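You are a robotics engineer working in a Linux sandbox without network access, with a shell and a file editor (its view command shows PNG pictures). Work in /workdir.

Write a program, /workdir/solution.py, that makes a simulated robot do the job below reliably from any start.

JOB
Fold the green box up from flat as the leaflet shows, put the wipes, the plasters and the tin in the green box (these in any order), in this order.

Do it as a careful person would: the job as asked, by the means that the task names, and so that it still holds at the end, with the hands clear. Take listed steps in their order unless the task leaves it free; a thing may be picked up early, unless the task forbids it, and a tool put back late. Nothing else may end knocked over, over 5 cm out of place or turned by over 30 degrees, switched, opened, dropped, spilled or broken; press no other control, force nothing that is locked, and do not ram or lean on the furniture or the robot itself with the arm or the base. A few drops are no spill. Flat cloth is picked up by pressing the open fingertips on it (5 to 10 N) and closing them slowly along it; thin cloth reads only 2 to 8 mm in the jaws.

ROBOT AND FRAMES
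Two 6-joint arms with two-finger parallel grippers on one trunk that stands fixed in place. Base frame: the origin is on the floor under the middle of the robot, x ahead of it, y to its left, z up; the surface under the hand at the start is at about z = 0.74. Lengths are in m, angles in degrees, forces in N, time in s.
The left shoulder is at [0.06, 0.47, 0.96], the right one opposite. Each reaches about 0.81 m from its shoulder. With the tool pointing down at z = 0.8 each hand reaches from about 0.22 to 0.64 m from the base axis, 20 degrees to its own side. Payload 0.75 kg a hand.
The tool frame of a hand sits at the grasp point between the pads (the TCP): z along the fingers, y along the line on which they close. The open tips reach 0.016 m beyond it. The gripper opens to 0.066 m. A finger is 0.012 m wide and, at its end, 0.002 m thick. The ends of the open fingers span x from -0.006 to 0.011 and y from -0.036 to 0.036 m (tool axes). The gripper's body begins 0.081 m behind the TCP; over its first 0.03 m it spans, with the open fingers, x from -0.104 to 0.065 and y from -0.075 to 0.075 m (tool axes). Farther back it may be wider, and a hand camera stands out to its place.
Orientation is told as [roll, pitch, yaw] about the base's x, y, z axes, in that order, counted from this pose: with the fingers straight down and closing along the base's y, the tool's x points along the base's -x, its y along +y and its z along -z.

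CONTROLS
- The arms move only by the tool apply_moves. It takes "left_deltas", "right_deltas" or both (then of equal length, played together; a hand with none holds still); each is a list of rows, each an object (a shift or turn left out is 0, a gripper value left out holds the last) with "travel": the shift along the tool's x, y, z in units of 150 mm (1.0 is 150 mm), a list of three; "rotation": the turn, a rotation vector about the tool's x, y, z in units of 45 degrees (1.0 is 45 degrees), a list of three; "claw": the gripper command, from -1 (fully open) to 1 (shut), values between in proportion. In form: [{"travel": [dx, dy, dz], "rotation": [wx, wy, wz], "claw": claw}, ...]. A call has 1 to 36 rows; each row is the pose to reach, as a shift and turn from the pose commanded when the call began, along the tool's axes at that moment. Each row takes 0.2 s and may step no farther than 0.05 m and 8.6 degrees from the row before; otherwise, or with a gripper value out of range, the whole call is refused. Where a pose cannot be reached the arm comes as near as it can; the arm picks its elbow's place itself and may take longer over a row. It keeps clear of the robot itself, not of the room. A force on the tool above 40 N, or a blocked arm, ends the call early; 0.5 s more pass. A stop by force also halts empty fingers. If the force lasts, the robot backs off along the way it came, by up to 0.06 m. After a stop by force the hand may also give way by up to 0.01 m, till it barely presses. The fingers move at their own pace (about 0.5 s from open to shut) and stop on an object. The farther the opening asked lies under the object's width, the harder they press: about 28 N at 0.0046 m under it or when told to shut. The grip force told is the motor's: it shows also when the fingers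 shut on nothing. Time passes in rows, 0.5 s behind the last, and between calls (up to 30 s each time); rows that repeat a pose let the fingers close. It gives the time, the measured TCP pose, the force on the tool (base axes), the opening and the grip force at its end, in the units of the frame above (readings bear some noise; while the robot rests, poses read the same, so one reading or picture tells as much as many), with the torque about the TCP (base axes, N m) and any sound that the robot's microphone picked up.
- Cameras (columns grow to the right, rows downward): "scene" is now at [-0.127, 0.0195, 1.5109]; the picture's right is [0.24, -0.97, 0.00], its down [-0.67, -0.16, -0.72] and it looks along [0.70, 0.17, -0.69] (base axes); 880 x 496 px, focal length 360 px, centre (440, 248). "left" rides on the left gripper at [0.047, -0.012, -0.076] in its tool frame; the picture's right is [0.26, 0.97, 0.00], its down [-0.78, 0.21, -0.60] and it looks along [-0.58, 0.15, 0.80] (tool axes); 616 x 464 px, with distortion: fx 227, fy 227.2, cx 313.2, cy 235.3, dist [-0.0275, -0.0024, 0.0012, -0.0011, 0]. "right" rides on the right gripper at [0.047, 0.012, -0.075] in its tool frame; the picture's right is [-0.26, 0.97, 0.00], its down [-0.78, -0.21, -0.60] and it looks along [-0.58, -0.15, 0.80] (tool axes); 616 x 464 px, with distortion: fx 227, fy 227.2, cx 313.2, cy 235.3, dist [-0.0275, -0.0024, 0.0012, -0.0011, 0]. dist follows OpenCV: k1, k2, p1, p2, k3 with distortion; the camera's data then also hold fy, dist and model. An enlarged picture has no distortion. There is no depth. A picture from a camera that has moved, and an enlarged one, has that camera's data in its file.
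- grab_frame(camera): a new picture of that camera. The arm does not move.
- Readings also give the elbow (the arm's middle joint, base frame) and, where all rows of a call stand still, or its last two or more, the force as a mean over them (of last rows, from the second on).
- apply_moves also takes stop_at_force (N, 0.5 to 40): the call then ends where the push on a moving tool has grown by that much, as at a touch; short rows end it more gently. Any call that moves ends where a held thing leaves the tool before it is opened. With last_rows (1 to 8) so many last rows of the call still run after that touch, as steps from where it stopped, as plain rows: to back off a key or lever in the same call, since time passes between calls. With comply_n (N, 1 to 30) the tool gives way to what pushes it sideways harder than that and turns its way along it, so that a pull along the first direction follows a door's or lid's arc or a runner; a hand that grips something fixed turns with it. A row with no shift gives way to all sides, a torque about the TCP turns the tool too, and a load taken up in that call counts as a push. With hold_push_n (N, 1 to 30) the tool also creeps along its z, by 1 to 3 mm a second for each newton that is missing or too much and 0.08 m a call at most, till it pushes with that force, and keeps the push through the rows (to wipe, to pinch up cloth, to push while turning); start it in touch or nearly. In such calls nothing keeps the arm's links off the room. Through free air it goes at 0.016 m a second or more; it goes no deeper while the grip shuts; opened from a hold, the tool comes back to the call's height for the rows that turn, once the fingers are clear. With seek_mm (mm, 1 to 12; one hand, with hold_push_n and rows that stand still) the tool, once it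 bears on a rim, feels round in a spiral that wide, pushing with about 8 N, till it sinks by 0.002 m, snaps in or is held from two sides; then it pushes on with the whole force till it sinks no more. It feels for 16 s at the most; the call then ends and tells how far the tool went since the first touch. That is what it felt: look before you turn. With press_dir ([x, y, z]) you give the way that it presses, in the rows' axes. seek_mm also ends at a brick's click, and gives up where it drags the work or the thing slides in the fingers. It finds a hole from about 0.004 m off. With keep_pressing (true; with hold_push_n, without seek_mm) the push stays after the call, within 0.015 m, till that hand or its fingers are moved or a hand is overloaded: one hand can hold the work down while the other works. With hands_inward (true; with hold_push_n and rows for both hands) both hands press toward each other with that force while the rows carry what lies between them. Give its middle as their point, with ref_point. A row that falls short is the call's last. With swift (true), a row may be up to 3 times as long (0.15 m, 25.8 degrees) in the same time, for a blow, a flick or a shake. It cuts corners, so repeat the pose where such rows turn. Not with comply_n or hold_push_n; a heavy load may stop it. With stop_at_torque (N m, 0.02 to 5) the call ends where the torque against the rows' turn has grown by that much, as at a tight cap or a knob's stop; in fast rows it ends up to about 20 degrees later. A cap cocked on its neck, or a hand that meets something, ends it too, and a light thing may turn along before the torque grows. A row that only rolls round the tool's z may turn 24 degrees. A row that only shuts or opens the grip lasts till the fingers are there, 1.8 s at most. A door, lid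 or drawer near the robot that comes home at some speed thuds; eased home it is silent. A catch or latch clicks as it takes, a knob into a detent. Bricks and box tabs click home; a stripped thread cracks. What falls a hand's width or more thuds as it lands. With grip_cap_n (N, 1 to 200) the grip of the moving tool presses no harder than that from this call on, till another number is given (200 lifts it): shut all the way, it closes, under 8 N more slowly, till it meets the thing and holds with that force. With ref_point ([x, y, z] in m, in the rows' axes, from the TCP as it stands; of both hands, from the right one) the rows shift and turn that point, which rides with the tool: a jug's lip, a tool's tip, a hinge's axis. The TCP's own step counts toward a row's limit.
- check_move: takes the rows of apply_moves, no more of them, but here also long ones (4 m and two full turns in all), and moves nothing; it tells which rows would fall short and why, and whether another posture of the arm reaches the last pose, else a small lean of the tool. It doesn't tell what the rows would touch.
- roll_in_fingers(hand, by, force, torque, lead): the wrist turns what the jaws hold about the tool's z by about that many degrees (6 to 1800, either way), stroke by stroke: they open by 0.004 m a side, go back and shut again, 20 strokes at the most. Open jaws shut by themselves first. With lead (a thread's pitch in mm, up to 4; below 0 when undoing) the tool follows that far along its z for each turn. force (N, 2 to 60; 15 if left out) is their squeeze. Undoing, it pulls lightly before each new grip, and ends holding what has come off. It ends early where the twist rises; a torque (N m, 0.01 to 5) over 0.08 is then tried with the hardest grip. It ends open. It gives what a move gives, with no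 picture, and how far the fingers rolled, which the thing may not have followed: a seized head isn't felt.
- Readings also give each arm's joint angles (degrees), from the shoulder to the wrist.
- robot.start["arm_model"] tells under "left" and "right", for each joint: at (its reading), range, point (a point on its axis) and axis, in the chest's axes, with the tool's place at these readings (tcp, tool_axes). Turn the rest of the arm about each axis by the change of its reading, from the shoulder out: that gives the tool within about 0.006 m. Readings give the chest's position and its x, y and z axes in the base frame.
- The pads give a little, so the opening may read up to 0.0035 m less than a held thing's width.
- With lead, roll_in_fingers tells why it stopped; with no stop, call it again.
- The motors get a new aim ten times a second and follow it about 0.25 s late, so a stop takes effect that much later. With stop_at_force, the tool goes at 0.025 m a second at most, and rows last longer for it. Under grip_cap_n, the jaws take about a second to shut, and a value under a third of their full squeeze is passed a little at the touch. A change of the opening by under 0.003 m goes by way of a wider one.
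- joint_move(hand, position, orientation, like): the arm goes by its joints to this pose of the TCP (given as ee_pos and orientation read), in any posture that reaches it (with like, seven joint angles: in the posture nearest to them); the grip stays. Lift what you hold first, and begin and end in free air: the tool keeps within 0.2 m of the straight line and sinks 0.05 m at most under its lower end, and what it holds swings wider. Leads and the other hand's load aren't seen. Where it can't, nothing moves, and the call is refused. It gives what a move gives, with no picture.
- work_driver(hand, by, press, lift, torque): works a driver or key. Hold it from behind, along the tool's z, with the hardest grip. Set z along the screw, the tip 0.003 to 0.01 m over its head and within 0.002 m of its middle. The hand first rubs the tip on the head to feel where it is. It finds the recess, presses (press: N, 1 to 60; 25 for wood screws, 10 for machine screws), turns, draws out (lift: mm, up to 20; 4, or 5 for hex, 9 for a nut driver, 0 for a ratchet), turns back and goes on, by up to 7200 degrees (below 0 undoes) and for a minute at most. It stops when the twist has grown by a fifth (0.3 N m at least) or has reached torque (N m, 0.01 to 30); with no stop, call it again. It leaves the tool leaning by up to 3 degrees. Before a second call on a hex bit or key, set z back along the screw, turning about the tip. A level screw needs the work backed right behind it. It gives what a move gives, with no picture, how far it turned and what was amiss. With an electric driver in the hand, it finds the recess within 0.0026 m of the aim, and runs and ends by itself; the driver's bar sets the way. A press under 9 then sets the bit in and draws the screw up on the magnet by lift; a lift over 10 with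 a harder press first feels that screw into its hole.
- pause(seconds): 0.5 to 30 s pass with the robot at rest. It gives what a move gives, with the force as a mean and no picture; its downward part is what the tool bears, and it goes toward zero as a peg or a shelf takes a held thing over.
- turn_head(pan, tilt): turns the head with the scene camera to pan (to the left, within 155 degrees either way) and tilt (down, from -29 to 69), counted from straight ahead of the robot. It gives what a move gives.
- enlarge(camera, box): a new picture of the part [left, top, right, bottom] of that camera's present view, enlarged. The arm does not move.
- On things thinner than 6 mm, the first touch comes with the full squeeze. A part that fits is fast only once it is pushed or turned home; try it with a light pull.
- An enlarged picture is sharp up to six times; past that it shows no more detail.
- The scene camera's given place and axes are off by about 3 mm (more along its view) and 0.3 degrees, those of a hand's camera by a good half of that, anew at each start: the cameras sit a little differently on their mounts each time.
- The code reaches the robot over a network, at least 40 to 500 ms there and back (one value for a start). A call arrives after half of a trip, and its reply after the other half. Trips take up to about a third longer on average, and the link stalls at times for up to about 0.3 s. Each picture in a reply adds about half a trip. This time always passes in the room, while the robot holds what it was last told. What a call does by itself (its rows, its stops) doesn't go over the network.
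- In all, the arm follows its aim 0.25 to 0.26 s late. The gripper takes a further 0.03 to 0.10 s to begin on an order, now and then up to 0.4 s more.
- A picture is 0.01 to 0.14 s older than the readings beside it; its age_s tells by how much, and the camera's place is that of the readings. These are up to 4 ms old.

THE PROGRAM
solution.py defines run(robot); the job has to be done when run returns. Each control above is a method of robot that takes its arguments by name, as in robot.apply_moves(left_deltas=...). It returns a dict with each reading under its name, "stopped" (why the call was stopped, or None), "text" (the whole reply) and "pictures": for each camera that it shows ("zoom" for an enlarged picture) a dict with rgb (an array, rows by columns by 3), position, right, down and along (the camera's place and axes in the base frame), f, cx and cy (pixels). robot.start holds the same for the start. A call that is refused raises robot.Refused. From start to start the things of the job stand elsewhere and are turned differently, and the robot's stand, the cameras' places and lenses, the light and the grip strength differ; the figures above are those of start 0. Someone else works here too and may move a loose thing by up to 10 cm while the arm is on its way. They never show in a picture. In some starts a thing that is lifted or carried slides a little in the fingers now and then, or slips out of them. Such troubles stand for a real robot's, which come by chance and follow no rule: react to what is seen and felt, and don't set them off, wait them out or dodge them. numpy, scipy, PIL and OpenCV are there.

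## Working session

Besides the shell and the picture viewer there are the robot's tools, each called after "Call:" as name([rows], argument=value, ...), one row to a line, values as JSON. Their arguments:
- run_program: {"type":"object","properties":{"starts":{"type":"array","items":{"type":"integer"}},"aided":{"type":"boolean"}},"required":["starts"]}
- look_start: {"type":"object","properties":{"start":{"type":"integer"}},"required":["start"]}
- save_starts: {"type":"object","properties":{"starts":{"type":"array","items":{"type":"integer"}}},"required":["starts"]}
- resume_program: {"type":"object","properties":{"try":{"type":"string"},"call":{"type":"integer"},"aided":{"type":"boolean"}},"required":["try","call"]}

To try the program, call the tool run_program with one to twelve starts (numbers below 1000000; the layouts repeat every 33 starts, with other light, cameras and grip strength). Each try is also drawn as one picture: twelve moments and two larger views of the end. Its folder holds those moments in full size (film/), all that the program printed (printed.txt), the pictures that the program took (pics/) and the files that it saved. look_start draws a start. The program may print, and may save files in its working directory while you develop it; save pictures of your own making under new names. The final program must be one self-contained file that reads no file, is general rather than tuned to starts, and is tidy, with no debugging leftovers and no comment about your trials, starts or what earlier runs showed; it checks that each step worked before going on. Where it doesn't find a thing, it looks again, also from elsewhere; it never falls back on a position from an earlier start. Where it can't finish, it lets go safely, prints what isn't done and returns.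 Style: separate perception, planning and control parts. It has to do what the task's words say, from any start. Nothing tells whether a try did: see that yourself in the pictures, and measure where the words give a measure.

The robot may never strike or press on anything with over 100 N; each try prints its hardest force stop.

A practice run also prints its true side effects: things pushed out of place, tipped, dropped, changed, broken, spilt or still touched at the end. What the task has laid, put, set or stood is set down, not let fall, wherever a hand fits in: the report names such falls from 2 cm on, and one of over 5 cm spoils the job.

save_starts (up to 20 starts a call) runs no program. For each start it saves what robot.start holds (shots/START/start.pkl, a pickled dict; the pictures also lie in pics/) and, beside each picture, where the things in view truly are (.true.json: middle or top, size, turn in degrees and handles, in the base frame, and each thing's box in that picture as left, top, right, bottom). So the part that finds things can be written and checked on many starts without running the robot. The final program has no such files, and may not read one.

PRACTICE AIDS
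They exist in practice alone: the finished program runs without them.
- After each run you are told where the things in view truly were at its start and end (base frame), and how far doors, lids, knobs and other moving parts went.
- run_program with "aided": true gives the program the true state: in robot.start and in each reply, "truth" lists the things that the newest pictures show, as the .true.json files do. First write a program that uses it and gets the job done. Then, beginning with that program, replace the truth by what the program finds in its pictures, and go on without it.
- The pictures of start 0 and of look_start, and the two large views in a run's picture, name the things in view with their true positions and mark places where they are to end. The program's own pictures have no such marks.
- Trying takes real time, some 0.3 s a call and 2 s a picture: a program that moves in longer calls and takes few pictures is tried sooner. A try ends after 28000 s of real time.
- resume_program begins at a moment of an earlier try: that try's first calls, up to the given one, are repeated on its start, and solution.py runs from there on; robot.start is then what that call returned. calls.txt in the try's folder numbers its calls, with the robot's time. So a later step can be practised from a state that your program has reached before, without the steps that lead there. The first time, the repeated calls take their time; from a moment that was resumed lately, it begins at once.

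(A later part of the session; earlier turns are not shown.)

```bash
cd /workdir && cat src/h_job.py && cat dv.py && cat xp.py && cat solution.py && cat pr.sh
```

```text
# ---------------------------------------------------------------------------------------------
# JOB
# ---------------------------------------------------------------------------------------------

HEAD_VIEWS = ((10, 55), (-15, 60), (35, 55))
CALIBRATION_VIEWS = ((0, 0), (22, 55), (-22, -55), (0, 20))
SURE, UNSURE = 0.25, 0.6
ATTEMPTS = {"pinch": 8, "tuck": 5}


class Unfinished(Exception):
    """The job cannot be carried on."""


class Job:
    def __init__(self, robot):
        self.rig = Rig(robot)
        self.left, self.right = self.rig.arms["left"], self.rig.arms["right"]
        self.planner, self.calibrated, self.attempts = None, set(), Counter()

    @property
    def box(self):
        return self.rig.belief.box

    def travel(self, arm, p, R, opening=None, floor=TRAVEL_Z, **options):
        """Takes a hand to a pose through free air, by way of its parking place if need be."""
        here, axes = arm.goal
        if np.linalg.norm(p - here) < 0.03 and np.linalg.norm(rotvec(axes.T @ R)) < 20:
            return arm.go(p, R, opening, **options)
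        if here[2] < floor - 0.005:
            arm.rise(floor - here[2])
        high = p + Z * max(0, floor - p[2])
        path = arm.swing_path(high, R, floor)
        if self.planner and not self.planner.is_clear(arm.hand, [arm.wanted] + path):
            arm.swing(arm.swing_path(PARK[arm.hand][0], arm.goal[1], floor), opening, **options)
            path = arm.swing_path(high, R, floor)
        arm.swing(path + ([arm.joints(q, R) for q in np.linspace(high, p, 9)] if high[2] > p[2] else []), opening, **options)

    def park(self, arm):
        if np.linalg.norm(arm.goal[0] - PARK[arm.hand][0]) > 0.03:
            arm.swing(arm.swing_path(*PARK[arm.hand], min(TRAVEL_Z, arm.goal[0][2])))

    def let_go(self):
        """Opens the jaws a little and lifts both hands clear."""
        for arm in self.rig.arms.values():
            try:
                if arm.width < 0.025:
                    arm.grip(0.03)
                elif arm.told("grip_force") > 3:
                    arm.grip(min(arm.width + 0.01, FULL_OPEN))
                if arm.goal[0][2] < TRAVEL_Z:
                    arm.back_off(0.03, loaded=True)
                    arm.rise(max(TRAVEL_Z - arm.goal[0][2], 0))
            except Interrupted:
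                arm.take_over()

    def survey(self):
        """Parks the hands, finds the blank and maps the table."""
        for arm in self.rig.arms.values():
            arm.take_over()
            self.park(arm)
        ahead = Box(np.r_[0.35, 0.0, 0, np.zeros(len(HINGES))])
        for pan, tilt in HEAD_VIEWS:
            self.rig.call("turn_head", pan=pan, tilt=tilt)
            spot = search_box(ahead, self.rig.picture("scene"), np.arange(-90, 90, 4), 0.6)
            belief = self.rig.belief.copy()
            belief.assume(np.arange(15), ahead.moved(spot).state, [0.01, 0.01, 3] + [1] * len(HINGES))
            sighting = sight_box(belief, [self.rig.close_up(belief.box.p, 100)])
            if sighting.doubt < UNSURE:
                self.rig.belief = sighting.belief
                self.planner = Planner(self.rig, TableMap(self.rig.overview, self.box))
                return
        raise Unfinished("the flat box was not found")

    def observe(self, arms, changed=(), reaches=(16, 10, 6, 4, 3)):
        """Updates the belief from the scene camera and these hands' cameras; tells whether the box was seen."""
        prior = self.rig.belief.copy()
        prior.loosen(BOX, [0.0005, 0.0005, 0.2] + [0.3] * len(HINGES))
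        for arm in arms:
            prior.loosen(ARM[arm.hand], ARM_DRIFT)
        pics = [self.rig.close_up(prior.box.p + Z * 0.03)] + [self.rig.picture(arm.hand) for arm in arms]
        sighting = sight_box(prior, pics, changed, reaches)
        if sighting.doubt > SURE:
            spot = search_box(prior.box, self.rig.picture("scene"), np.arange(-45, 46, 3), 0.2)
            prior.assume(np.arange(3), spot, [0.01, 0.01, 3])
            if np.linalg.norm(spot[:2] - sighting.box.p[:2]) > 0.03:
                pics[0] = self.rig.close_up(prior.box.p + Z * 0.03)
            second = sight_box(prior, pics, changed, reaches)
            sighting = second if second.doubt < 0.9 * sighting.doubt else sighting
        if sighting.doubt < UNSURE:
            self.rig.belief = sighting.belief
        return sighting.doubt < UNSURE

    def look(self, arms, changed=()):
        """Finds the box; looks again from other places if it does not show well."""
        if self.observe(arms, changed):
            return
        self.let_go()
        self.park(self.right)
        for pan, tilt in HEAD_VIEWS:
            self.park(self.left)
            self.rig.call("turn_head", pan=pan, tilt=tilt)
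            spot = search_box(self.box, self.rig.picture("scene"), np.arange(-60, 61, 4), 0.3)
            self.rig.belief.assume(np.arange(3), spot, [0.01, 0.01, 3])
            self.rig.belief.loosen(slice(3, 15), [3] * len(HINGES))
            view = self.planner.view_pose("left", self.box.p)
            if view:
                self.travel(self.left, *view)
            if self.observe([self.left], ("F", "B", *EARS, "L", "R")):
                return
        raise Unfinished("the box cannot be made out")

    def calibrate(self, arm):
        """Looks at the box from several sides, which shows how the arm's readings err."""
        if arm.hand in self.calibrated:
            return
        self.park(self.right if arm is self.left else self.left)
        seen = 0
        for roll, spin in CALIBRATION_VIEWS:
            view = self.planner.view_pose(arm.hand, self.box.p, roll, spin)
            if view:
                self.travel(arm, *view, FULL_OPEN)
                seen += self.observe([arm], reaches=(40, 40, 25, 12, 8, 4, 3) if seen < 2 else (20, 12, 8, 4, 3))
        if not seen:
            raise Interrupted(f"the {arm.hand} camera does not show the box")
        self.calibrated.add(arm.hand)

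    def get_ready(self, ways):
        """Brings the hands to where their ways begin and makes sure that the box is still in place."""
        before, arms = self.box, [self.rig.arms[way.hand] for way in ways]
        for arm in arms:
            self.calibrate(arm)
        if self.right not in arms:
            self.park(self.right)
        for arm, way in zip(arms, ways):
            self.travel(arm, *way.start(before))
        self.look(arms)
        at_start = all(np.linalg.norm(arm.goal[0] - way.start(self.box)[0]) < 0.015 for arm, way in zip(arms, ways))
        return at_start and abs(self.box.yaw - before.yaw) < 5

    def expect_change(self, spot=None, **angles):
        belief = self.rig.belief
        belief.assume(np.arange(3), self.box.state[:3] if spot is None else spot, [0.01, 0.01, 5])
        belief.loosen(slice(3, 15), [2] * len(HINGES))
        belief.expect(6, **angles)

    def move_box(self, way, path):
        if not self.get_ready([way]):
            return
        path = path + np.outer(np.linspace(1, 0, len(path)), self.box.state[:3] - path[0])
        (slide_box if "wall" in way.options else drag_box)(self.left, self.box, path, **way.options)
        self.expect_change(path[-1])
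        self.look([self.left])

    def fold(self, step, way):
        if self.get_ready([way]):
            FOLDS[step.kind](self.left, self.box, step.part, **way.options)
            self.expect_change(**step.result)
            self.look([self.left], [step.part])

    def tuck(self, step, ways):
        """Locks one end with the left hand while the right hand holds the other end."""
        if not self.get_ready(ways):
            return
        end, held, arms = step.part, other(step.part), [self.left, self.right]
        if is_locked(self.box, held):
            hold_end(self.right, self.box, held, **ways[1].options)
            lift_flap(self.left, self.box, end)
        else:
            along = hold_ears(self.right, self.box, held, **ways[1].options)
            lift_flap(self.left, self.box, end)
            draw_walls_up(self.right, self.box, held, along=along, **ways[1].options)
        self.expect_change(F=87, B=87, **{end + "o": 84, end + "t": 6, end + "i": 6, end + "F": 88, end + "B": 88})
        for correction in range(3):
            if not self.observe(arms) or self.box.angle[end + "o"] < 70:
                raise Interrupted("the end flap has not come up")
            if min(self.box.angle["F"], self.box.angle["B"]) > 86.5 or correction == 2 or is_locked(self.box, held):
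                break
            level_walls(self.right, self.box)
            self.expect_change()
        locked = roll_flap(self.left, self.box, step.part)
        self.right.back_off(0.07)
        self.expect_change(**step.result if locked else {})
        self.look(arms, [step.part] + ([] if locked else ["F", "B"]))

    def count(self, name, limit):
        self.attempts[name] += 1
        if self.attempts[name] > limit:
            raise Unfinished(f"gave up on: {name}")

    def next_fold(self, groups):
        """Does one of the folds that are due, or moves the box to where it can be done."""
        rated = [(step, *self.planner.best_ways(step, self.box)) for step in groups[0]]
        step, ways, margin = max(rated, key=lambda option: option[2])
        if margin < ENOUGH:
            way, path, better = self.planner.relocation(self.box, [later for group in groups for later in group])
            if better > margin + 0.006 and len(path) > 1:
                self.count(f"moving the box to {step.kind} {step.part}", 5)
                return self.move_box(way, path)
            if margin < -0.005:
                raise Unfinished(f"no place found to {step.kind} {step.part}")
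        self.count(f"{step.kind} {step.part}", ATTEMPTS.get(step.kind, 4))
        return self.tuck(step, ways) if step.kind == "tuck" else self.fold(step, ways[0])

    def fold_box(self):
        while groups := folds_to_do(self.box):
            try:
                self.next_fold(groups)
            except Interrupted as reason:
                print("Step interrupted:", reason)
                self.let_go()
                self.expect_change()
                self.look([self.left], ("F", "B", *EARS, "L", "R"))

    def run(self):
        try:
            self.survey()
            self.calibrate(self.left)
            self.fold_box()
        except (Unfinished, Interrupted) as reason:
            print("Not finished:", reason)
            self.let_go()


def run(robot):
    Job(robot).run()
"""dev harness for sol.py: logs against truth, saves looks, resume"""
import os,sys,pickle,traceback,time,glob
import sol
from sol import *
from tv import true_box,SHORT,draw
from tile import tile
class Spy:
    def __init__(s,robot):
        s.robot=robot; s.start=robot.start; s.Refused=robot.Refused; s.T={}; s.calls=0; s.time=0; s.seen=[]; s.note(robot.start); s.raw=[]; s.job=None; s.trace=False
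    def note(s,o):
        if o.get('truth') is not None: s.seen=[t['name'] for t in o.get('truth',[])]
        for t in o.get('truth',[]): s.T[t['name']]=t
    def __getattr__(s,name):
        f=getattr(s.robot,name)
        def call(**kw):
            try: o=f(**kw)
            except s.Refused as e: s.calls+=1; print('  !! refused',s.calls,str(e)[:200]); raise
            s.calls+=1; s.note(o)
            if 'left_ee_pos' in o:
                s.time=o['time']
                e=[(k,v) for k,v in o.items() if not k.startswith(('left','right','chest','head','stops so')) and k not in('text','time','stopped','truth','pictures')]
                if e: print('  !!',s.calls,str(e)[:170])
                if s.trace and name=='apply_moves':
                    h='left' if 'left_deltas' in kw else 'right'
                    print('     .',s.calls,h[0],'w%.1f g%.0f'%(o[h+'_gripper_width']*1000,o[h+'_grip_force']),'F',o[h+'_wrist_force'],s.angles())
            return o
        return call
    def angles(s):
        if 'green box' not in s.T: return ''
        b=true_box(s.T); t=s.T['green box']
        return '(%.0f,%.0f,%d%s) '%(b.p[0]*1000,b.p[1]*1000,b.yaw,' T%d'%t['tilt'] if t['tilt']>1 else '')+' '.join('%s%.0f%s'%(k,v,'' if 'green box '+LONG[k] in s.seen else '?') for k,v in b.angle.items() if abs(v)>3)
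LONG={v:k for k,v in SHORT.items()}
def errors(box,T):
    if 'green box' not in T: return ''
    t=true_box(T); x=t.state.copy()
    if abs(wrap(box.yaw-x[2]))>90:
        sw=str.maketrans('FBLR','BFRL'); x=np.r_[x[:2],x[2]+180,[t.angle[h.translate(sw)] for h in HINGES]]
    e=box.state-x; a=dict(zip(HINGES,e[3:]))
    for m in 'LR': a[m+'i']+=a.pop(m+'t')
    return 'err %.1f %.1f %.1f '%(e[0]*1000,e[1]*1000,wrap(e[2]))+' '.join('%s%+.0f'%(k,v) for k,v in a.items() if abs(v)>2.5)
def shape(box): return '(%.0f,%.0f,%.0f) '%(box.p[0]*1000,box.p[1]*1000,box.yaw)+' '.join('%s%.0f'%(k,v) for k,v in box.angle.items() if abs(v)>3)
def save(job):
    spy=job.rig.robot; os.makedirs('st',exist_ok=True); g=job.rig
    d=dict(belief=g.belief,arms={h:{k:v for k,v in a.__dict__.items() if k!='rig'} for h,a in g.arms.items()},readings={k:v for k,v in g.readings.items() if k!='pictures'},T=spy.T,table=job.planner and job.planner.table,
           job={k:v for k,v in job.__dict__.items() if k not in('rig','left','right','planner')})
    pickle.dump(d,open('st/%d.pkl'%spy.calls,'wb'))
def wrapf(owner,name,before=None,after=None):
    f=getattr(owner,name)
    def g(*a,**k):
        if before: before(*a,**k)
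        r=f(*a,**k)
        if after: after(r,*a,**k)
        return r
    setattr(owner,name,g)
def make(robot,run=None,call=None,trace=()):
    spy=Spy(robot); job=Job(spy); os.makedirs('looks',exist_ok=True); last={}
    init=Picture.__init__
    def pinit(self,data,source,reading=None): init(self,data,source,reading); self.data=data
    Picture.__init__=pinit
    def sighted(r,prior,pics,changed=(),reaches=None):
        print('   see',spy.calls,'%s'%''.join(p.source[0] for p in pics),'s%.0f d%.2f'%(r.score,r.doubt),*r.wrong,errors(r.box,spy.T))
        pickle.dump(dict(prior=prior,T=spy.T,changed=changed,reaches=reaches,post=r.belief,pics=[({k:(cv2.imencode('.png',v)[1] if k=='rgb' else v) for k,v in p.data.items()},p.source,p.reading) for p in pics]),open('looks/%d.pkl'%spy.calls,'wb'))
    wrapf(sol,'sight_box',after=sighted)
    def head(kind,txt):
        spy.trace=kind in trace; print(last.get('at',spy.calls),'t%.0f'%spy.time,kind,txt,'|',spy.angles(),flush=True)
    def at(j,*a): last['at']=spy.calls; save(j)
    wrapf(Job,'next_fold',before=at)
    wrapf(Job,'fold',before=lambda j,s,w:head(s.kind,'%s %s'%(s.part,w.options or '')))
    wrapf(Job,'tuck',before=lambda j,s,w:head(s.kind,'%s %s'%(s.part,w[1].options)))
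    wrapf(Job,'move_box',before=lambda j,w,p:head('move','%s -> %s'%(w.options,np.round(p[-1]*[1000,1000,1]))))
    wrapf(Job,'calibrate',after=lambda r,j,a:None if last.get(a.hand) else (last.update({a.hand:1}),print('  calib',a.hand,np.round(j.rig.belief.x[ARM[a.hand]]*([1]*6+[1000]*3+[1]*3),1))))
    if hasattr(Job,'next_transfer'): wrapf(Job,'next_transfer',before=at)
    job.head=head
    if run:
        d=pickle.load(open('/workdir/runs/%s/st/%d.pkl'%(run,call),'rb')); spy.calls=call; g=job.rig
        g.belief=d['belief']; g.readings=d['readings']; spy.T=d['T']; job.__dict__.update(d['job']); job.planner=Planner(g,d['table']); last.update(left=1)
        for h,a in d['arms'].items(): g.arms[h].__dict__.update(a)
        g.picture('scene'); job.survey=lambda:None
    Job.head=staticmethod(head); del job.head
    return spy,job
def main(robot,run=None,call=None,trace=(),only=None):
    spy,job=make(robot,run,call,trace)
    if run: del job.survey; Job.survey=lambda s:None
    try: only(job) if only else job.run()
    except Exception: traceback.print_exc(file=sys.stdout)
    save(job); print('END',spy.calls,'t%.0f'%spy.time,spy.angles(),flush=True)
    for k in range(12): print()
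"""pinch experiments"""
from dv import *
def fingers(arm,sec):
    p,R=arm.pose; s=np.sign(R[:,1]@sec.outward); d=R[:,1]*s*arm.width/2
    return 'in(%.1f,%.1f) out(%.1f,%.1f)'%(*sec.measure(p-d),*sec.measure(p+d))
def wrench(arm): return np.r_[arm.told('wrist_force'),arm.told('wrist_torque')]


VARIANTS=[]
def pinch2(arm,box,wall):
    v=dict(press=24,cap=12,top=42,roll0=-2.5,inset=3,width=66); v.update(VARIANTS.pop(0) if VARIANTS else {}); print('  ',v); press,cap,top,roll0,inset,width=v.values()
    spy=arm.rig.robot; sec=Section(box,wall); OUTER=1
    def st(tag):
        w=wrench(arm); print('  ',tag,'w%.1f g%.0f'%(arm.width*1000,arm.told('grip_force')),fingers(arm,sec),'Fz %.1f Fout %.1f T%.2f'%(w[2],w[:3]@sec.outward,w[3:]@sec.axis),spy.angles())
    hold=lambda z,r=roll0,w=width:sec.hold(INNER,-inset,z,r,w)
    arm.follow([hold(40),hold(6)]); arm.settle(); arm.go(*hold(1.4),loaded=True); arm.bear(press); st('press')
    arm.grip(0,cap); st('shut'); w=max(arm.width/MM,50)
    arm.follow(keep_jaws(hold(1.4,r,w) for r in np.linspace(roll0,top,15)[1:]),press=press); st('top')
    arm.follow([hold(5,top,w)[:2],hold(8,top,66),hold(8,top,66)],loaded=True)
    arm.follow([hold(25,20,66),hold(70,0,66)]); print('  ->',spy.angles())
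def first_passes(job,fn,limit=10,n=4):
    sol.FOLDS['pinch']=fn
    for k in range(n):
        todo=[[Step('pinch',w,{w:18})] for w in 'FB' if job.box.angle[w]<limit]
        if not todo: break
        job.next_fold(todo)
def roll2(arm,box,end):
    section=Section(box,end); clicks=arm.rig.clicks
    arm.follow(section.path(INNER,*PUSH_OVER[:3]),loaded=True)
    arm.follow(jaws_late(section.path(INNER,*PUSH_OVER[2:])),loaded=True)
    keys=PUSH_OVER[-1:]+ROLL_IN[:-1]+((-10,21,0,12.5),)
    for pair in zip(keys,keys[1:]): arm.follow(section.path(INNER,*pair),loaded=True,grip_cap_n=30)
    print('CLAMP'); arm.grip(0.0085); print(fingers(arm,section))
    for z in (17,13): arm.go(*section.hold(BETWEEN,-3,z,0,0)[:2],loaded=True); print(fingers(arm,section))
    if arm.rig.clicks==clicks:
        print('CLAMP 8'); arm.grip(0,8)
        for z in (9,6): arm.go(*section.hold(BETWEEN,-3,z,0,0)[:2],loaded=True); print(fingers(arm,section))
    locked=arm.rig.clicks>clicks
    print('OPEN'); arm.grip(0.016); arm.grip(0.03); arm.go(*section.hold(BETWEEN,-3,125,0,0)[:2])
    return True
import sys; sys.path.insert(0,'/workdir')
import dv,xp,sol
sol.roll_flap=xp.roll2
def go(j):
    j.next_fold([[sol.Step('tuck','R',dict(Ro=90,Rt=90,Ri=90,RF=90,RB=90))]])
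def run(robot): dv.main(robot,'057_start9',368,only=go,trace=('tuck',))
#!/bin/bash
d=$(ls -d /workdir/runs/* | tail -1); cut -c1-${1:-220} $d/printed.txt | head -${2:-1000}
```

```bash
cd /workdir && cat src/b_see.py src/c_find.py
```

```text
# ---------------------------------------------------------------------------------------------
# PERCEPTION
# ---------------------------------------------------------------------------------------------

class Picture:
    """A white-balanced camera picture with its lens; the belief corrects its place (p, R)."""

    def __init__(self, data, source, reading=None):
        self.source, self.reading = source, reading
        self.told_p = np.array(data["position"], float)
        self.told_R = Rotation.from_matrix(np.array([data["right"], data["down"], data["along"]]).T).as_matrix()
        self.p, self.R = self.told_p, self.told_R
        self.f = np.array([data["f"], data.get("fy", data["f"])])
        self.c = np.array([data["cx"], data["cy"]]) - 0.5
        self.k = np.array(data.get("dist", np.zeros(5)), float)
        image = cv2.GaussianBlur(data["rgb"].astype(np.float32), (0, 0), 0.6)
        pixels = image[::4, ::4].reshape(-1, 3)
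        darkest = pixels.min(1)
        pale = pixels[(darkest > 0.7 * pixels.max(1)) & (darkest > 0.6 * np.percentile(darkest, 97))]
        white = np.median(pale, 0) if len(pale) > 100 else np.full(3, 170.0)
        self.colour = (image / white).astype(np.float32)

    def project(self, P):
        Q = (P - self.p) @ self.R
        z = np.maximum(Q[..., 2], 0.01)
        x, y, k = Q[..., 0] / z, Q[..., 1] / z, self.k
        r2 = np.minimum(x * x + y * y, 4.0)
        gain = 1 + k[0] * r2 + k[1] * r2 * r2
        return np.stack([x * gain + 2 * k[2] * x * y + k[3] * (r2 + 2 * x * x),
                         y * gain + k[2] * (r2 + 2 * y * y) + 2 * k[3] * x * y], -1) * self.f + self.c

    def shows(self, P, margin=5):
        Q, uv = (P - self.p) @ self.R, self.project(P)
        size = np.array(self.colour.shape[1::-1])
        return ((Q[..., 2] > 0.015) & (np.hypot(Q[..., 0], Q[..., 1]) < 1.8 * Q[..., 2])
                & ((uv > margin) & (uv < size - 1 - margin)).all(-1))

    def sample(self, uv):
        return cv2.remap(self.colour, uv.astype(np.float32), None, cv2.INTER_LINEAR)


def is_card(colour):
    r, g, b = np.moveaxis(colour, -1, 0)
    return (g - r > 0.11 * (g + r + 0.1)) & (g > b)


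def is_cut_edge(colour):
    r, g, b = np.moveaxis(colour, -1, 0)
    return (r - b > 0.1 * (r + b + 0.1)) & ~is_card(colour)


def is_robot(colour, brightest=0.36):
    return (colour.mean(-1) < brightest) & ~is_card(colour) & ~is_cut_edge(colour)


def visible_edges(box, pic):
    """Where the picture should show green card end, at a brown cut edge or against the table.

    Returns panel, point in the blank, pixel, outward normal and a short step along the edge for each place.
    """
    axes = box.axes[EDGE_PANEL]
    facing = np.sign(((pic.p - box.origins) * box.axes[..., 2]).sum(1))[EDGE_PANEL, None]
    local = EDGE_POINT + Z * facing * CARD / 2
    P, outward = box.place(EDGE_PANEL, local), np.einsum("nij,nj->ni", axes, EDGE_OUTWARD)
    uv = pic.project(P)
    along = pic.project(P + np.cross(outward, axes[..., 2]) * 0.002) - uv
    normal = along[:, ::-1] * [1, -1] / (np.linalg.norm(along, axis=1, keepdims=True) + 1e-9)
    normal *= np.sign(((pic.project(P + outward * MM) - uv) * normal).sum(1, keepdims=True))
    band = ((pic.project(P - axes[..., 2] * facing * CARD) - uv) * normal).sum(1)
    pixel = normal @ pic.R[:, :2].T * ((P - pic.p) @ pic.R[:, 2:]) / pic.f[0]
    probes = np.r_[P, P - 4 * pixel, P + 4 * pixel, P + outward * 0.005]
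    here, inside, outside, beyond = box.first_hit(pic.p, probes).reshape(4, -1)
    banded = EDGE_CUT & (band > 1.5) & ((beyond - 1) * np.linalg.norm(P - pic.p, axis=1) > 0.01)
    keep = pic.shows(P) & (here > 0.999) & np.isfinite(inside) & (banded | np.isinf(outside))
    keep &= np.linalg.norm(along, axis=1) > 0.5
    return EDGE_PANEL[keep], local[keep], uv[keep], normal[keep], along[keep]


def find_edges(pic, uv, normal, along, reach):
    """Offset along each normal of the nearest end of green card; whether found; whether the robot is in the way."""
    offsets = np.arange(-reach - 4, reach + 5)
    line = uv[:, None] + normal[:, None] * offsets[:, None]
    colour = sum(pic.sample(line + along[:, None] * k) for k in (-1, 0, 1)) / 3
    green, light, card = colour[..., 1] - colour[..., 0], colour.mean(-1), is_card(colour)
    ground = is_cut_edge(colour) | ~card & (light > 0.3)

    def at(values, k):
        return values[:, 4 + k:len(offsets) - 4 + k]

    before, step, after = (at(green, k - 1) - at(green, k + 1) for k in (-1, 0, 1))
    good = (step >= after) & (step > before) & (step > 0.3 * at(green, -2))
    good &= (at(card, -2) | at(card, -3)) & at(card, -4) & (at(ground, 1) | at(ground, 2) | at(ground, 3))
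    rows, best = np.arange(len(uv)), np.where(good, np.abs(offsets[4:-4]), 1e3).argmin(1)
    a, b, c = before[rows, best], step[rows, best], after[rows, best]
    offset = offsets[4 + best] + np.clip(0.5 * (a - c) / np.minimum(a - 2 * b + c, -1e-6), -1, 1)
    return offset, good[rows, best], is_robot(colour[:, [reach, reach + 8]], 0.62).any(1)


def evidence(box, pics, tolerance=3):
    """For each panel, how many of its edge points the pictures confirm and how many they deny."""
    counts = np.zeros((2, len(PANELS)))
    for pic in pics:
        panels, local, uv, normal, along = visible_edges(box, pic)
        if len(panels):
            offset, found, covered = find_edges(pic, uv, normal, along, tolerance)
            covered |= np.linalg.norm(box.place(panels, local) - pic.p, axis=1) < 0.09
            counts[0] += np.bincount(panels, found * (1 - 0.5 * (offset / (tolerance + 1)) ** 2), len(PANELS))
            counts[1] += np.bincount(panels, ~found & ~covered, len(PANELS))
    return counts


BOX = slice(0, 15)
ARM = {"left": slice(15, 27), "right": slice(27, 39)}
MOUNT = {"left": slice(39, 45), "right": slice(45, 51), "scene": slice(51, 57)}
ARM_SPREAD = np.array([0.5, 0.6, 0.6, 2.5, 2.5, 2.5] + [0.006] * 3 + [0.3] * 3)
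ARM_DRIFT = np.array([0.02, 0.02, 0.02, 0.08, 0.08, 0.08] + [0.0002] * 3 + [0.0] * 3)
MOUNT_SPREAD = np.array([0.002] * 3 + [0.25] * 3)
SCENE_SPREAD = np.array([0.003, 0.003, 0.006, 0.3, 0.3, 0.3])
HAND_JITTER = np.array([0.0005] * 3 + [0.12] * 3)
SCENE_JITTER = np.array([0.0003] * 3 + [0.02] * 3)


class Belief:
    """One Gaussian estimate of the box, of the errors in the arms' readings and of the cameras' mounts."""

    def __init__(self):
        spread = np.r_[np.ones(15), ARM_SPREAD, ARM_SPREAD, MOUNT_SPREAD, MOUNT_SPREAD, SCENE_SPREAD]
        self.x, self.C = np.zeros(len(spread)), np.diag(spread ** 2)

    @property
    def box(self):
        return Box(self.x[BOX])

    def copy(self):
        twin = Belief()
        twin.x, twin.C = self.x.copy(), self.C.copy()
        return twin

    def assume(self, index, value, spread):
        self.x[index] = value
        self.C[index, :] = 0
        self.C[:, index] = 0
        self.C[index, index] = np.square(spread)

    def expect(self, spread, **angles):
        for name, angle in angles.items():
            self.assume(3 + HINGES.index(name), angle, spread)

    def loosen(self, part, spread):
        self.C[part, part] += np.diag(np.square(spread))

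    def true_tool(self, hand, reading, x=None):
        """True TCP pose for a reading (position, axes, joints), with the joints' axes and places."""
        error, (p, R, q) = (self.x if x is None else x)[ARM[hand]], reading
        p0, R0 = chain(hand, q)[:2]
        p1, R1, axes, points = chain(hand, q + error[:6])
        tilt, shoulder = turn(error[9:]), SHOULDER[hand]
        return shoulder + error[6:9] + tilt @ (p1 + p - p0 - shoulder), tilt @ R1 @ R0.T @ R, axes, points + error[6:9]

    def as_read(self, hand, p, R):
        """The joint angles that the arm reads when its TCP truly has this pose; spare reach, wrist and elbow."""
        error, shoulder = self.x[ARM[hand]], SHOULDER[hand]
        tilt = turn(error[9:])
        q, *rest = posture(hand, shoulder + (p - shoulder - error[6:9]) @ tilt, tilt.T @ R)
        return wrap(q - error[:6]), *rest

    def locate(self, pic, x=None, jitter=0.0):
        """Sets the picture's true place; returns the motions (column, axis, pivot, shift) that it depends on."""
        x = self.x if x is None else x
        p, R, motions, none = pic.told_p, pic.told_R, [], np.zeros(3)
        if pic.source != "scene":
            tool_p, tool_R, axes, points = self.true_tool(pic.source, pic.reading, x)
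            change, first = tool_R @ pic.reading[1].T, ARM[pic.source].start
            p, R = tool_p + change @ (p - pic.reading[0]), change @ R
            motions += [(first + i, axes[i], points[i], none) for i in range(6)]
            motions += [(first + 6 + i, none, none, axis) for i, axis in enumerate((X, Y, Z))]
            motions += [(first + 9 + i, axis, points[0], none) for i, axis in enumerate((X, Y, Z))]
        mount, first = x[MOUNT[pic.source]] + jitter, MOUNT[pic.source].start
        pic.p, pic.R = p + R @ mount[:3], R @ turn(mount[3:])
        motions += [(first + i, none, none, R[:, i]) for i in range(3)]
        return motions + [(first + 3 + i, R[:, i], pic.p, none) for i in range(3)]

    def linearise(self, pic, x, jitter, panels, local, normal):
        """Projected model points and the derivatives of their offsets along the normals."""
        box, motions = Box(x[BOX]), self.locate(pic, x, jitter)
        P = box.place(panels, local)
        uv = pic.project(P)
        slope = np.stack([((pic.project(P + axis * 1e-5) - uv) * normal).sum(1) / 1e-5 for axis in (X, Y, Z)], 1)
        moment, J = np.cross(P, slope), np.zeros((len(P), len(x)))

        def rate(axis, pivot):
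            return (moment @ axis + slope @ np.cross(pivot, axis)) * RAD

        J[:, :2], J[:, 2] = slope[:, :2], rate(Z, box.p)
        for i, name in enumerate(HINGES):
            axis, pivot = box.frames[name][1] @ PANELS[name]["axis"], box.point(name, PANELS[name]["pivot"])
            J[:, 3 + i] = MOVES_WITH[panels, i] * rate(axis, pivot)
        for column, axis, pivot, shift in motions:
            J[:, column] = -rate(axis, pivot) - slope @ shift
        return uv, J

    def fitted(self, pics, reaches):
        """A new belief whose model lies on the pictures' edges, searched within shrinking reaches (pixels)."""
        n = len(self.x)
        jitter = np.concatenate([SCENE_JITTER if pic.source == "scene" else HAND_JITTER for pic in pics])
        own = [slice(n + 6 * i, n + 6 * i + 6) for i in range(len(pics))]
        C = np.diag(np.r_[np.zeros(n), jitter] ** 2)
        C[:n, :n] = self.C
        prior, known = np.r_[self.x, 0 * jitter], np.linalg.inv(C)
        state = prior.copy()
        for reach in reaches:
            matches = []
            for pic, part in zip(pics, own):
                self.locate(pic, state[:n], state[part])
                panels, local, uv, normal, along = visible_edges(Box(state[BOX]), pic)
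                if len(panels):
                    offset, found, _ = find_edges(pic, uv, normal, along, reach)
                    target = uv + normal * offset[:, None]
                    matches.append((pic, part, panels[found], local[found], target[found], normal[found]))
            for _ in range(2):
                H, gradient = known.copy(), known @ (state - prior)
                for pic, part, panels, local, target, normal in matches:
                    uv, J = self.linearise(pic, state[:n], state[part], panels, local, normal)
                    J = np.c_[J, np.zeros((len(J), len(jitter)))]
                    J[:, part] = J[:, MOUNT[pic.source]]
                    miss = ((uv - target) * normal).sum(1)
                    weight = 0.35 / (max(1.0, reach / 4) ** 2 + miss ** 2)
                    H, gradient = H + J.T @ (J * weight[:, None]), gradient + J.T @ (weight * miss)
                state = state - np.linalg.solve(H, gradient)
        result = Belief()
        result.x, result.C = state[:n], np.linalg.inv(H)[:n, :n]
        for pic, part in zip(pics, own):
            result.locate(pic, jitter=state[part])
        return result


CELL = 0.005
GRID = np.stack(np.meshgrid(np.arange(-0.1, 1.0, CELL), np.arange(-0.7, 0.9, CELL), [TABLE_Z], indexing="ij"), -1)[:, :, 0]
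DECK_SHADOW = 0.2


def cell_of(P):
    return (P[..., :2] - GRID[0, 0, :2]) / CELL


def morph(mask, operation, radius):
    size = 2 * round(radius / CELL) + 1
    disc = cv2.getStructuringElement(cv2.MORPH_ELLIPSE, (size, size))
    return cv2.morphologyEx(mask.astype(np.uint8), operation, disc) > 0


def distance_to(mask):
    """Distance of each cell from the mask, negative inside it."""
    outside, inside = (cv2.distanceTransform(m.astype(np.uint8), cv2.DIST_L2, 5) for m in (~mask, mask))
    return np.clip((outside - inside) * CELL, -1, 1)


def from_above(pic):
    """The picture laid onto the table's plane, and which cells it shows."""
    return pic.sample(pic.project(GRID)), pic.shows(GRID) & (GRID[..., 0] > DECK_SHADOW)


def silhouette(box, pic):
    """The cells of the table's plane that the box covers in the picture."""
    mask = np.zeros(GRID.shape[:2], np.uint8)
    for name, panel in PANELS.items():
        ray = box.point(name, panel["corners"]) - pic.p
        cells = cell_of(pic.p + ray * (TABLE_Z - pic.p[2]) / ray[:, 2:])
        cv2.fillConvexPoly(mask, np.round(cells[:, ::-1] * 16).astype(np.int32), 1, shift=4)
    return morph(mask, cv2.MORPH_CLOSE, CELL)


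def search_box(box, pic, turns, within):
    """The place (x, y, yaw) near the box's own where its shape best covers the green in the picture."""
    colour, shown = from_above(pic)
    green = np.where(is_card(colour), 1.0, np.where(is_robot(colour), 0.0, -1.0)) * shown
    half = round(0.26 / CELL)
    green = np.pad(green, half).astype(np.float32)
    i, j = np.round(cell_of(box.p)).astype(int)
    near, found = np.linalg.norm(GRID - box.p, axis=-1) < within, []
    for yaw in box.yaw + turns:
        shape = silhouette(box.moved([*GRID[i, j, :2], yaw]), pic)
        template = np.pad(2.0 * shape - morph(shape, cv2.MORPH_DILATE, 0.015), half)
        template = template[i:i + 2 * half + 1, j:j + 2 * half + 1].astype(np.float32)
        score = np.where(near, cv2.matchTemplate(green, template, cv2.TM_CCORR), -np.inf)
        found.append((score.max(), *GRID.reshape(-1, 3)[score.argmax(), :2], yaw))
    return np.array(max(found)[1:])


def refold(box, pics, part):
    """The box with the crease angles of one wall, ear or end flap that agree best with the pictures."""
    moving = MOVES_WITH[:, HINGES.index(part + "o" if part in ("L", "R") else part)]

    def rating(shape):
        confirmed, denied = evidence(shape, pics, 6)
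        return confirmed.sum() - denied.sum() if shape is box or confirmed[moving].sum() > 5 else -np.inf

    def best(shapes):
        return max([box] + [box.folded(**shape) for shape in shapes], key=rating)

    if part not in ("L", "R"):
        return best({part: angle} for angle in range(-4, 112, 4))
    outer, strip, inner = (part + panel for panel in "oti")
    bends = {0, 180, round(box.angle[strip] + box.angle[inner])}
    box = best({outer: angle, strip: bend / 2, inner: bend / 2} for angle in range(-2, 95, 4) for bend in bends)
    return best({strip: bend / 2, inner: bend / 2} for bend in range(0, 185, 6))


class Sighting:
    """A belief fitted to pictures, with how well they bear it out."""

    def __init__(self, prior, pics, reaches):
        self.belief = prior.fitted(pics, reaches)
        self.box = self.belief.box
        confirmed, denied = evidence(self.box, pics)
        self.confirmed, self.score = confirmed.sum(), confirmed.sum() - denied.sum()
        self.doubt = (denied.sum() + 10) / (confirmed.sum() + 1)
        wrong = [name for name, yes, no in zip(HINGES, confirmed[1:], denied[1:]) if no > 3 + 0.4 * yes]
        self.wrong = {name[0] if name[-1] in "oti" else name for name in wrong}


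def sight_box(prior, pics, changed=(), reaches=(16, 10, 6, 4, 3)):
    """Fits the belief to the pictures, and tries other angles for parts that have changed or do not fit."""
    best = Sighting(prior, pics, reaches)
    parts = set(changed) | best.wrong
    for _ in range(2):
        box, start = best.box, prior.copy()
        for part in sorted(parts, key=lambda name: (name not in ("F", "B"), name)):
            box = refold(box, pics, part)
        angles = {name: box.angle[name] for name in HINGES if abs(box.angle[name] - best.box.angle[name]) > 3}
        if not angles:
            break
        if prior.C[0, 0] > 0.003 ** 2:
            start.x[:3] = best.box.state[:3]
        start.expect(5, **angles)
        trial = Sighting(start, pics, reaches[-4:])
        if trial.score < best.score + 4 or trial.confirmed < best.confirmed + 2:
            break
        best, prior, parts = trial, start, trial.wrong
    return best


class TableMap:
    """Distances on the table's plane: to low things, to tall things, and to the end of the free table top."""

    def __init__(self, pic, box):
        colour, shown = from_above(pic)
        light, covered = colour.mean(-1), morph(silhouette(box, pic), cv2.MORPH_DILATE, 0.015)
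        tint = np.ptp(colour, axis=-1) / (light + 0.05)
        pale = shown & (tint < 0.2) & ~is_robot(colour)
        contrast = np.abs(light - cv2.GaussianBlur(light, (0, 0), 1.2)) / (light + 0.01)
        plain = morph(pale & (contrast < 0.025) | covered, cv2.MORPH_OPEN, 0.03)
        labels = cv2.connectedComponents(plain.astype(np.uint8), connectivity=4)[1]
        table = labels == labels[tuple(np.round(cell_of(box.p)).astype(int))]
        table = morph(table, cv2.MORPH_DILATE, 0.01) & (pale | covered)
        red, green, blue = np.moveaxis(colour, -1, 0)
        coloured = shown & ~is_robot(colour) & ((red > 1.2 * green) | (blue > 1.3 * red) | (tint > 0.7))
        low = morph(morph(coloured & ~covered, cv2.MORPH_CLOSE, 0.01), cv2.MORPH_OPEN, 0.01)
        printed = morph((pale | shown & is_card(colour)) & ~table & ~low, cv2.MORPH_CLOSE, 0.01)
        patches = cv2.connectedComponents(morph(printed, cv2.MORPH_OPEN, 0.03).astype(np.uint8))[1]
        inner = np.where(morph(patches > 0, cv2.MORPH_ERODE, 0.02), patches, 0)
        marks = np.bincount(inner.ravel(), ((contrast > 0.06) & (light > 0.55)).ravel(), patches.max() + 1)
        tall = (patches > 0) & (marks[patches] * CELL ** 2 > 0.003)
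        self.to_low, self.to_tall, self.to_rim = distance_to(low), distance_to(tall), distance_to(~table)
```

```bash
cd /workdir && cut -c1-200 runs/058_start9/printed.txt | head -90; echo; grep -n "click\|\." runs/057_start9/printed.txt | cut -c1-200 | sed -n 18,62p
```

```text
369 t0 tuck R {'lean': 15} | (352,70,53) F84 LF90 RF78 B87 LB90? RB81 Lo90 Lt79 Li100 Ro35
  calib right [ 0.2 -0.   0.   0.4 -2.  -1.5 -3.5 -2.2  3.1 -0.   0.   0.1]
     . 370 l w29.6 g0 F [0.5, -0.8, 1.1] (352,70,53) F84 LF90? RF78 B87 LB90? RB81 Lo90? Lt79? Li100? Ro35
     . 371 r w26.8 g0 F [-2.3, -3.0, 0.3] (352,70,53) F84 LF90 RF78 B87 LB90? RB81 Lo90 Lt79 Li100 Ro35
   see 374 slr s393 d0.05 err 0.7 1.2 -0.1 
     . 375 r w49.7 g0 F [-1.7, -4.0, 1.2] (352,70,53) F84 LF90 RF78 B87 LB90 RB81? Lo90 Lt79 Li100 Ro35
     . 376 r w49.7 g0 F [0.0, -2.2, 0.1] (352,70,53) F84 LF90 RF78 B87 LB90 RB81? Lo90 Lt79 Li100 Ro35
     . 377 r w49.7 g0 F [-0.9, 0.4, 2.3] (352,70,53) F84 LF90 RF78 B87 LB90 RB81? Lo90 Lt79 Li100 Ro35
     . 378 r w49.6 g0 F [-0.7, -1.2, 7.2] (353,71,53) F84 LF90 RF78 B84 LB90 RB81? Lo90 Lt79 Li100 Ro36
  !! 379 [('heard', 'click, click')]
     . 379 r w49.6 g0 F [1.0, -0.9, 17.1] (353,71,53) F84 LF91 RF78 B84 LB90 RB81? Lo90 Lt80 Li99 Ro36
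     . 380 l w66.2 g0 F [0.5, -0.5, 0.9] (353,71,53) F84 LF91 RF78 B84 LB90 RB81? Lo90 Lt80 Li99 Ro36
     . 381 l w65.5 g0 F [3.7, -1.0, -0.2] (353,71,53) F84 LF91 RF90 B84? LB90 RB90 Lo90 Lt80 Li99 Ro90 Rt7 Ri6
   see 384 slr s320 d0.07 err -0.0 0.8 -0.1 
     . 385 l w65.5 g0 F [1.7, 3.6, 2.5] (353,71,53) F84 LF90 RF93 B84? LB90 RB93 Lo90 Lt80 Li99 Ro91 Rt60 Ri10
     . 386 l w46.1 g0 F [0.3, 1.9, 2.7] (353,71,53) F84 LF90 RF90 B84? LB90 RB90 Lo90 Lt80 Li99 Ro90 Rt68 Ri10
     . 387 l w46.1 g0 F [0.2, 1.1, 2.6] (353,71,53) F84 LF90 RF90 B84? LB90 RB90 Lo90 Lt80 Li99 Ro90 Rt78 Ri9
     . 388 l w42.3 g1 F [1.7, -1.2, 2.5] (353,71,53) F84 LF90 RF90 B84? LB90 RB90 Lo90 Lt80 Li99 Ro90 Rt87 Ri16
     . 389 l w35.3 g1 F [2.0, -1.4, 2.6] (353,71,53) F84 LF90 RF90 B84? LB90 RB90 Lo90 Lt80 Li99 Ro90 Rt90 Ri29
     . 390 l w36.7 g1 F [-3.8, 2.7, 4.1] (353,71,53) F85 LF90 RF90 B84? LB90 RB90 Lo90 Lt80 Li99 Ro90 Rt92 Ri44
     . 391 l w36.8 g1 F [-1.8, 1.5, 2.0] (353,71,53) F85 LF90 RF90 B84? LB90 RB90 Lo90 Lt80 Li99 Ro90 Rt92 Ri52
     . 392 l w29.3 g1 F [0.0, -1.9, 2.3] (352,70,53) F85 LF90 RF90 B84? LB90 RB90 Lo90 Lt80 Li99 Ro90 Rt92 Ri63
  !! 393 [('stopped in row 2 (left hand)', 'the held thing left the tool; the commanded pose is now the measured one')]
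     . 393 l w22.5 g0 F [-0.2, -0.2, 1.2] (352,70,53) F85 LF90 RF89 B84? LB90 RB89 Lo90 Lt80 Li99 Ro89 Rt82 Ri81
     . 394 l w22.6 g1 F [2.4, -3.0, 0.2] (353,71,53) F85 LF90 RF89 B84? LB90 RB89 Lo90 Lt80 Li99 Ro89 Rt82 Ri81
  !! 395 [('stopped in row 2 (left hand)', 'the held thing left the tool; the commanded pose is now the measured one')]
     . 395 l w30.0 g0 F [0.8, -1.7, 0.1] (353,71,53) F85 LF90 RF89 B84? LB90 RB89 Lo90 Lt80 Li99 Ro88 Rt73 Ri90
  !! 396 [('stopped in row 1 (left hand)', 'the held thing left the tool; the commanded pose is now the measured one')]
     . 396 l w16.6 g1 F [1.1, -1.5, -0.6] (352,71,53) F85 LF90 RF89 B84? LB90 RB89 Lo90 Lt80 Li99 Ro89 Rt76 Ri95
     . 397 l w12.4 g0 F [1.4, -2.3, -0.9] (350,74,54) F85 LF90 RF90 B84? LB90 RB90 Lo90 Lt80 Li99 Ro90 Rt70 Ri109
CLAMP
  !! 398 [('stopped in row 1 (left hand)', 'the held thing left the tool; the commanded pose is now the measured one')]
     . 398 l w9.2 g2 F [0.8, -0.2, 0.2] (350,75,53) F85 LF90 RF90 B84? LB90 RB90 Lo90 Lt80 Li99 Ro90 Rt71 Ri109
in(-6.3,21.7) out(2.9,21.8)
     . 399 l w11.8 g1 F [-0.6, 0.3, 0.5] (349,75,53) F85 LF90 RF90 B84? LB90 RB90 Lo90 Lt80 Li99 Ro90 Rt78 Ri101
in(-8.4,18.6) out(3.4,18.5)
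     . 400 l w8.7 g18 F [-0.2, 0.5, 4.7] (349,74,53) F85 LF90 RF90 B84? LB90 RB90 Lo90 Lt80 Li99 Ro90 Rt80 Ri101
in(-6.9,13.5) out(1.8,13.5)
CLAMP 8
     . 401 l w8.6 g18 F [-0.3, 1.3, 4.5] (349,74,53) F85 LF90 RF90 B84? LB90 RB90 Lo90 Lt80 Li99 Ro90 Rt80 Ri101
     . 402 l w8.6 g19 F [-2.7, 2.4, 10.3] (349,74,53) F85 LF90 RF90 B84? LB90 RB90 Lo90 Lt80 Li99 Ro90 Rt80 Ri100
in(-6.5,13.1) out(2.1,13.1)
     . 403 l w8.6 g19 F [-4.5, 4.5, 14.3] (349,74,53) F85 LF90 RF90 B84? LB90 RB90 Lo90 Lt80 Li99 Ro90 Rt80 Ri100
in(-6.5,13.0) out(2.1,12.9)
OPEN
     . 404 l w15.6 g0 F [-1.1, 0.0, 0.3] (349,74,53) F85 LF90 RF90 B84? LB90 RB90 Lo90 Lt80 Li99 Ro90 Rt80 Ri99
     . 405 l w30.6 g0 F [0.3, -0.1, 0.1] (349,74,53) F85 LF90 RF90 B84? LB90 RB90 Lo90 Lt80 Li99 Ro90 Rt80 Ri99
     . 406 l w30.6 g0 F [0.5, -0.6, -2.1] (349,74,53) F85 LF90 RF90 B84? LB90 RB90 Lo90 Lt80 Li99 Ro90 Rt80 Ri99
     . 407 r w50.0 g0 F [1.4, 3.0, 0.5] (349,74,53) F85 LF90 RF90 B84? LB90 RB90 Lo90 Lt80 Li99 Ro90 Rt80 Ri99
   see 410 slr s435 d0.05 err 0.6 1.3 0.1 Li+4
END 410 t655 (349,74,53) F85 LF90 RF90 B84? LB90 RB90 Lo90 Lt80 Li99 Ro90 Rt80 Ri99













19:     . 312 r w64.8 g0 F [-2.4, -3.3, 13.9] (378,130,-83) F69 LF78? RF77 B75 LB76 RB76 Lo39 Ro44
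20:     . 313 l w65.8 g0 F [0.9, -0.2, 1.4] (378,130,-83) F69 LF78? RF77 B75 LB76 RB76 Lo39 Ro44
21:     . 314 l w65.8 g0 F [-3.6, 2.8, -0.2] (378,130,-83) F69 LF89 RF75 B75? LB89 RB74 Lo89 Lt11 Li5 Ro44
22:     . 315 r w59.8 g0 F [-3.7, -6.6, 12.1] (378,131,-83) F69? LF90 RF79 B77 LB90 RB77 Lo90 Lt10 Li5 Ro43
23:     . 316 r w59.7 g0 F [-5.6, -7.9, 12.6] (378,131,-83) F69? LF91 RF80 B77 LB90 RB78 Lo90 Lt10 Li5 Ro43
24:     . 317 r w59.2 g0 F [-1.7, -1.5, 16.4] (378,131,-83) F69? LF91 RF80 B77 LB90 RB79 Lo90 Lt10 Li5 Ro43
25:     . 318 r w54.5 g0 F [-0.7, -1.1, 12.7] (378,131,-83) F69? LF91 RF80 B79 LB90 RB79 Lo90 Lt10 Li5 Ro43
26:     . 319 r w54.1 g0 F [-1.6, -1.9, 13.6] (378,131,-83) F69? LF91 RF80 B79 LB90 RB79 Lo90 Lt10 Li5 Ro43
27:     . 320 r w49.2 g0 F [-2.5, -4.1, 12.6] (379,131,-83) F69? LF91 RF80 B81 LB90 RB79 Lo90 Lt10 Li5 Ro43
28:     . 321 r w44.0 g0 F [-2.7, -4.7, 13.0] (379,131,-83) F69? LF90 RF80 B84 LB90 RB79 Lo90 Lt11 Li5 Ro41
29:     . 322 r w38.8 g0 F [-0.2, -0.9, 17.3] (379,131,-83) F69? LF90 RF80 B86 LB90 RB80 Lo90 Lt11 Li5 Ro37
30:     . 323 r w38.9 g0 F [-0.9, -1.5, 14.9] (379,131,-83) F69? LF90 RF81 B86 LB90 RB80 Lo90 Lt11 Li5 Ro37
31:     . 324 r w34.9 g0 F [0.3, 0.6, 10.6] (379,131,-83) F69? LF90 RF81 B87 LB90 RB81 Lo90 Lt11 Li5 Ro33
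32:     . 325 r w34.9 g0 F [-0.6, -0.1, 9.4] (379,131,-83) F69? LF90 RF81 B87 LB90 RB81 Lo90 Lt11 Li5 Ro33
33:     . 326 r w34.5 g0 F [0.1, -0.5, 11.1] (379,131,-83) F69? LF90 RF82 B87 LB90 RB81 Lo90 Lt11 Li5 Ro34
34:     . 327 r w34.5 g0 F [-1.4, -1.1, 13.0] (379,131,-83) F69? LF90 RF82 B87 LB90 RB81 Lo90 Lt11 Li5 Ro34
35:     . 328 r w30.2 g0 F [-1.5, -0.4, 10.4] (379,131,-83) F69? LF90 RF82 B88 LB90 RB83 Lo90 Lt11 Li5 Ro34
36:     . 329 r w29.9 g0 F [0.1, 0.1, 11.6] (379,131,-83) F69? LF90 RF83 B88 LB90 RB84 Lo90 Lt11 Li5 Ro34
37:     . 330 r w29.6 g0 F [-0.4, -0.5, 10.7] (379,131,-83) F69? LF90 RF83 B88 LB90 RB84 Lo90 Lt11 Li5 Ro34
38:     . 331 r w29.6 g0 F [0.1, -0.5, 9.6] (379,131,-83) F69? LF90 RF83 B88 LB90 RB84 Lo90 Lt11 Li5 Ro34
39:     . 332 r w25.1 g0 F [-0.2, 1.2, 10.5] (379,131,-83) F69? LF90 RF84 B89 LB90 RB84 Lo90 Lt11 Li5 Ro34
40:     . 333 r w25.1 g0 F [-1.8, -1.0, 10.8] (379,131,-83) F69? LF90 RF84 B89 LB90 RB84 Lo90 Lt11 Li5 Ro34
41:   see 336 slr s290 d0.09 RB err 0.9 1.2 -0.0 F+19 RB-8
42:     . 337 l w65.9 g0 F [0.1, 1.7, 3.3] (380,131,-83) F69? LF90 RF84 B89 LB90 RB84 Lo90 Lt62 Li10 Ro35
43:     . 338 l w45.5 g0 F [-1.3, 0.8, 1.5] (380,131,-83) F69? LF90 RF84 B89 LB90 RB84 Lo90 Lt64 Li10 Ro35
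44:     . 339 l w46.1 g1 F [-1.2, 0.5, 3.0] (380,131,-83) F69? LF90 RF84 B89 LB90 RB84 Lo90 Lt75 Li10 Ro35
45:     . 340 l w42.1 g0 F [-1.4, 1.2, 3.0] (380,131,-83) F69? LF90 RF84 B89 LB90 RB84 Lo90 Lt92 Li10 Ro35
46:     . 341 l w36.4 g1 F [-2.4, 1.8, 4.9] (380,131,-83) F69? LF90 RF84 B89 LB90 RB84 Lo90 Lt100 Li18 Ro35
47:     . 342 l w37.0 g2 F [-2.7, 1.2, 3.3] (380,131,-83) F69? LF90 RF84 B89 LB90 RB84 Lo90 Lt100 Li34 Ro35
48:     . 343 l w36.4 g1 F [-1.2, 0.8, 2.9] (380,131,-83) F69? LF90 RF84 B89 LB90 RB84 Lo90 Lt100 Li43 Ro35
49:     . 344 l w29.7 g1 F [1.8, -1.9, 2.6] (380,130,-83) F69? LF90 RF84 B89 LB90 RB85 Lo90 Lt100 Li55 Ro35
51:     . 345 l w23.2 g2 F [0.3, 1.3, -0.4] (380,130,-83) F69? LF90 RF84 B89 LB90 RB85 Lo89 Lt94 Li67 Ro35
53:     . 346 l w31.8 g0 F [1.0, -1.6, -0.8] (380,131,-83) F69? LF89 RF84 B89 LB89 RB84 Lo88 Lt85 Li73 Ro35
55:     . 347 l w16.7 g0 F [-0.2, 0.2, -0.2] (380,130,-82) F69? LF90 RF84 B88 LB90 RB84 Lo90 Lt70 Li108 Ro35
56:     . 348 l w16.7 g0 F [1.3, -0.7, -2.0] (380,130,-82) F69? LF90 RF84 B88 LB90 RB84 Lo90 Lt70 Li108 Ro35
57:     . 349 l w11.7 g0 F [3.0, -2.0, -0.6] (380,131,-82) F69? LF90 RF82 B88 LB90 RB83 Lo90 Lt70 Li107 Ro35
58:     . 350 l w8.2 g31 F [2.2, -1.3, -0.1] (380,130,-82) F69? LF90 RF81 B88 LB90 RB83 Lo90 Lt72 Li108 Ro35
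59:     . 351 l w65.7 g0 F [-0.4, -0.3, -1.9] (380,130,-82) F69? LF90 RF79 B87 LB90 RB83 Lo90 Lt79 Li100 Ro35
60:     . 352 l w65.7 g0 F [-1.8, 1.1, -0.4] (380,130,-82) F69? LF90 RF78 B87 LB90 RB83 Lo90 Lt79 Li100 Ro35
61:     . 353 r w27.0 g0 F [3.8, 5.3, -0.2] (380,130,-82) F69? LF90 RF78 B88 LB90 RB82 Lo90 Lt79 Li100 Ro35
62:   see 356 slr s413 d0.06 err 0.5 1.6 -0.4 F+14
63:356 t567 move {'wall': 'F'} -> [350.  72.  53.] | (380,130,-82) F69? LF90 RF78 B88 LB90 RB82 Lo90 Lt79 Li100 Ro35
64:   see 360 sl s273 d0.11 err 0.6 1.5 -0.5 Li+3
65:   see 368 sl s286 d0.09 err 0.3 1.5 -0.2 
67:     . 369 l w29.9 g0 F [1.1, -0.5, 0.7] (352,70,53) F84 LF90? RF78 B87 LB90? RB81 Lo90? Lt79? Li100? Ro35
```

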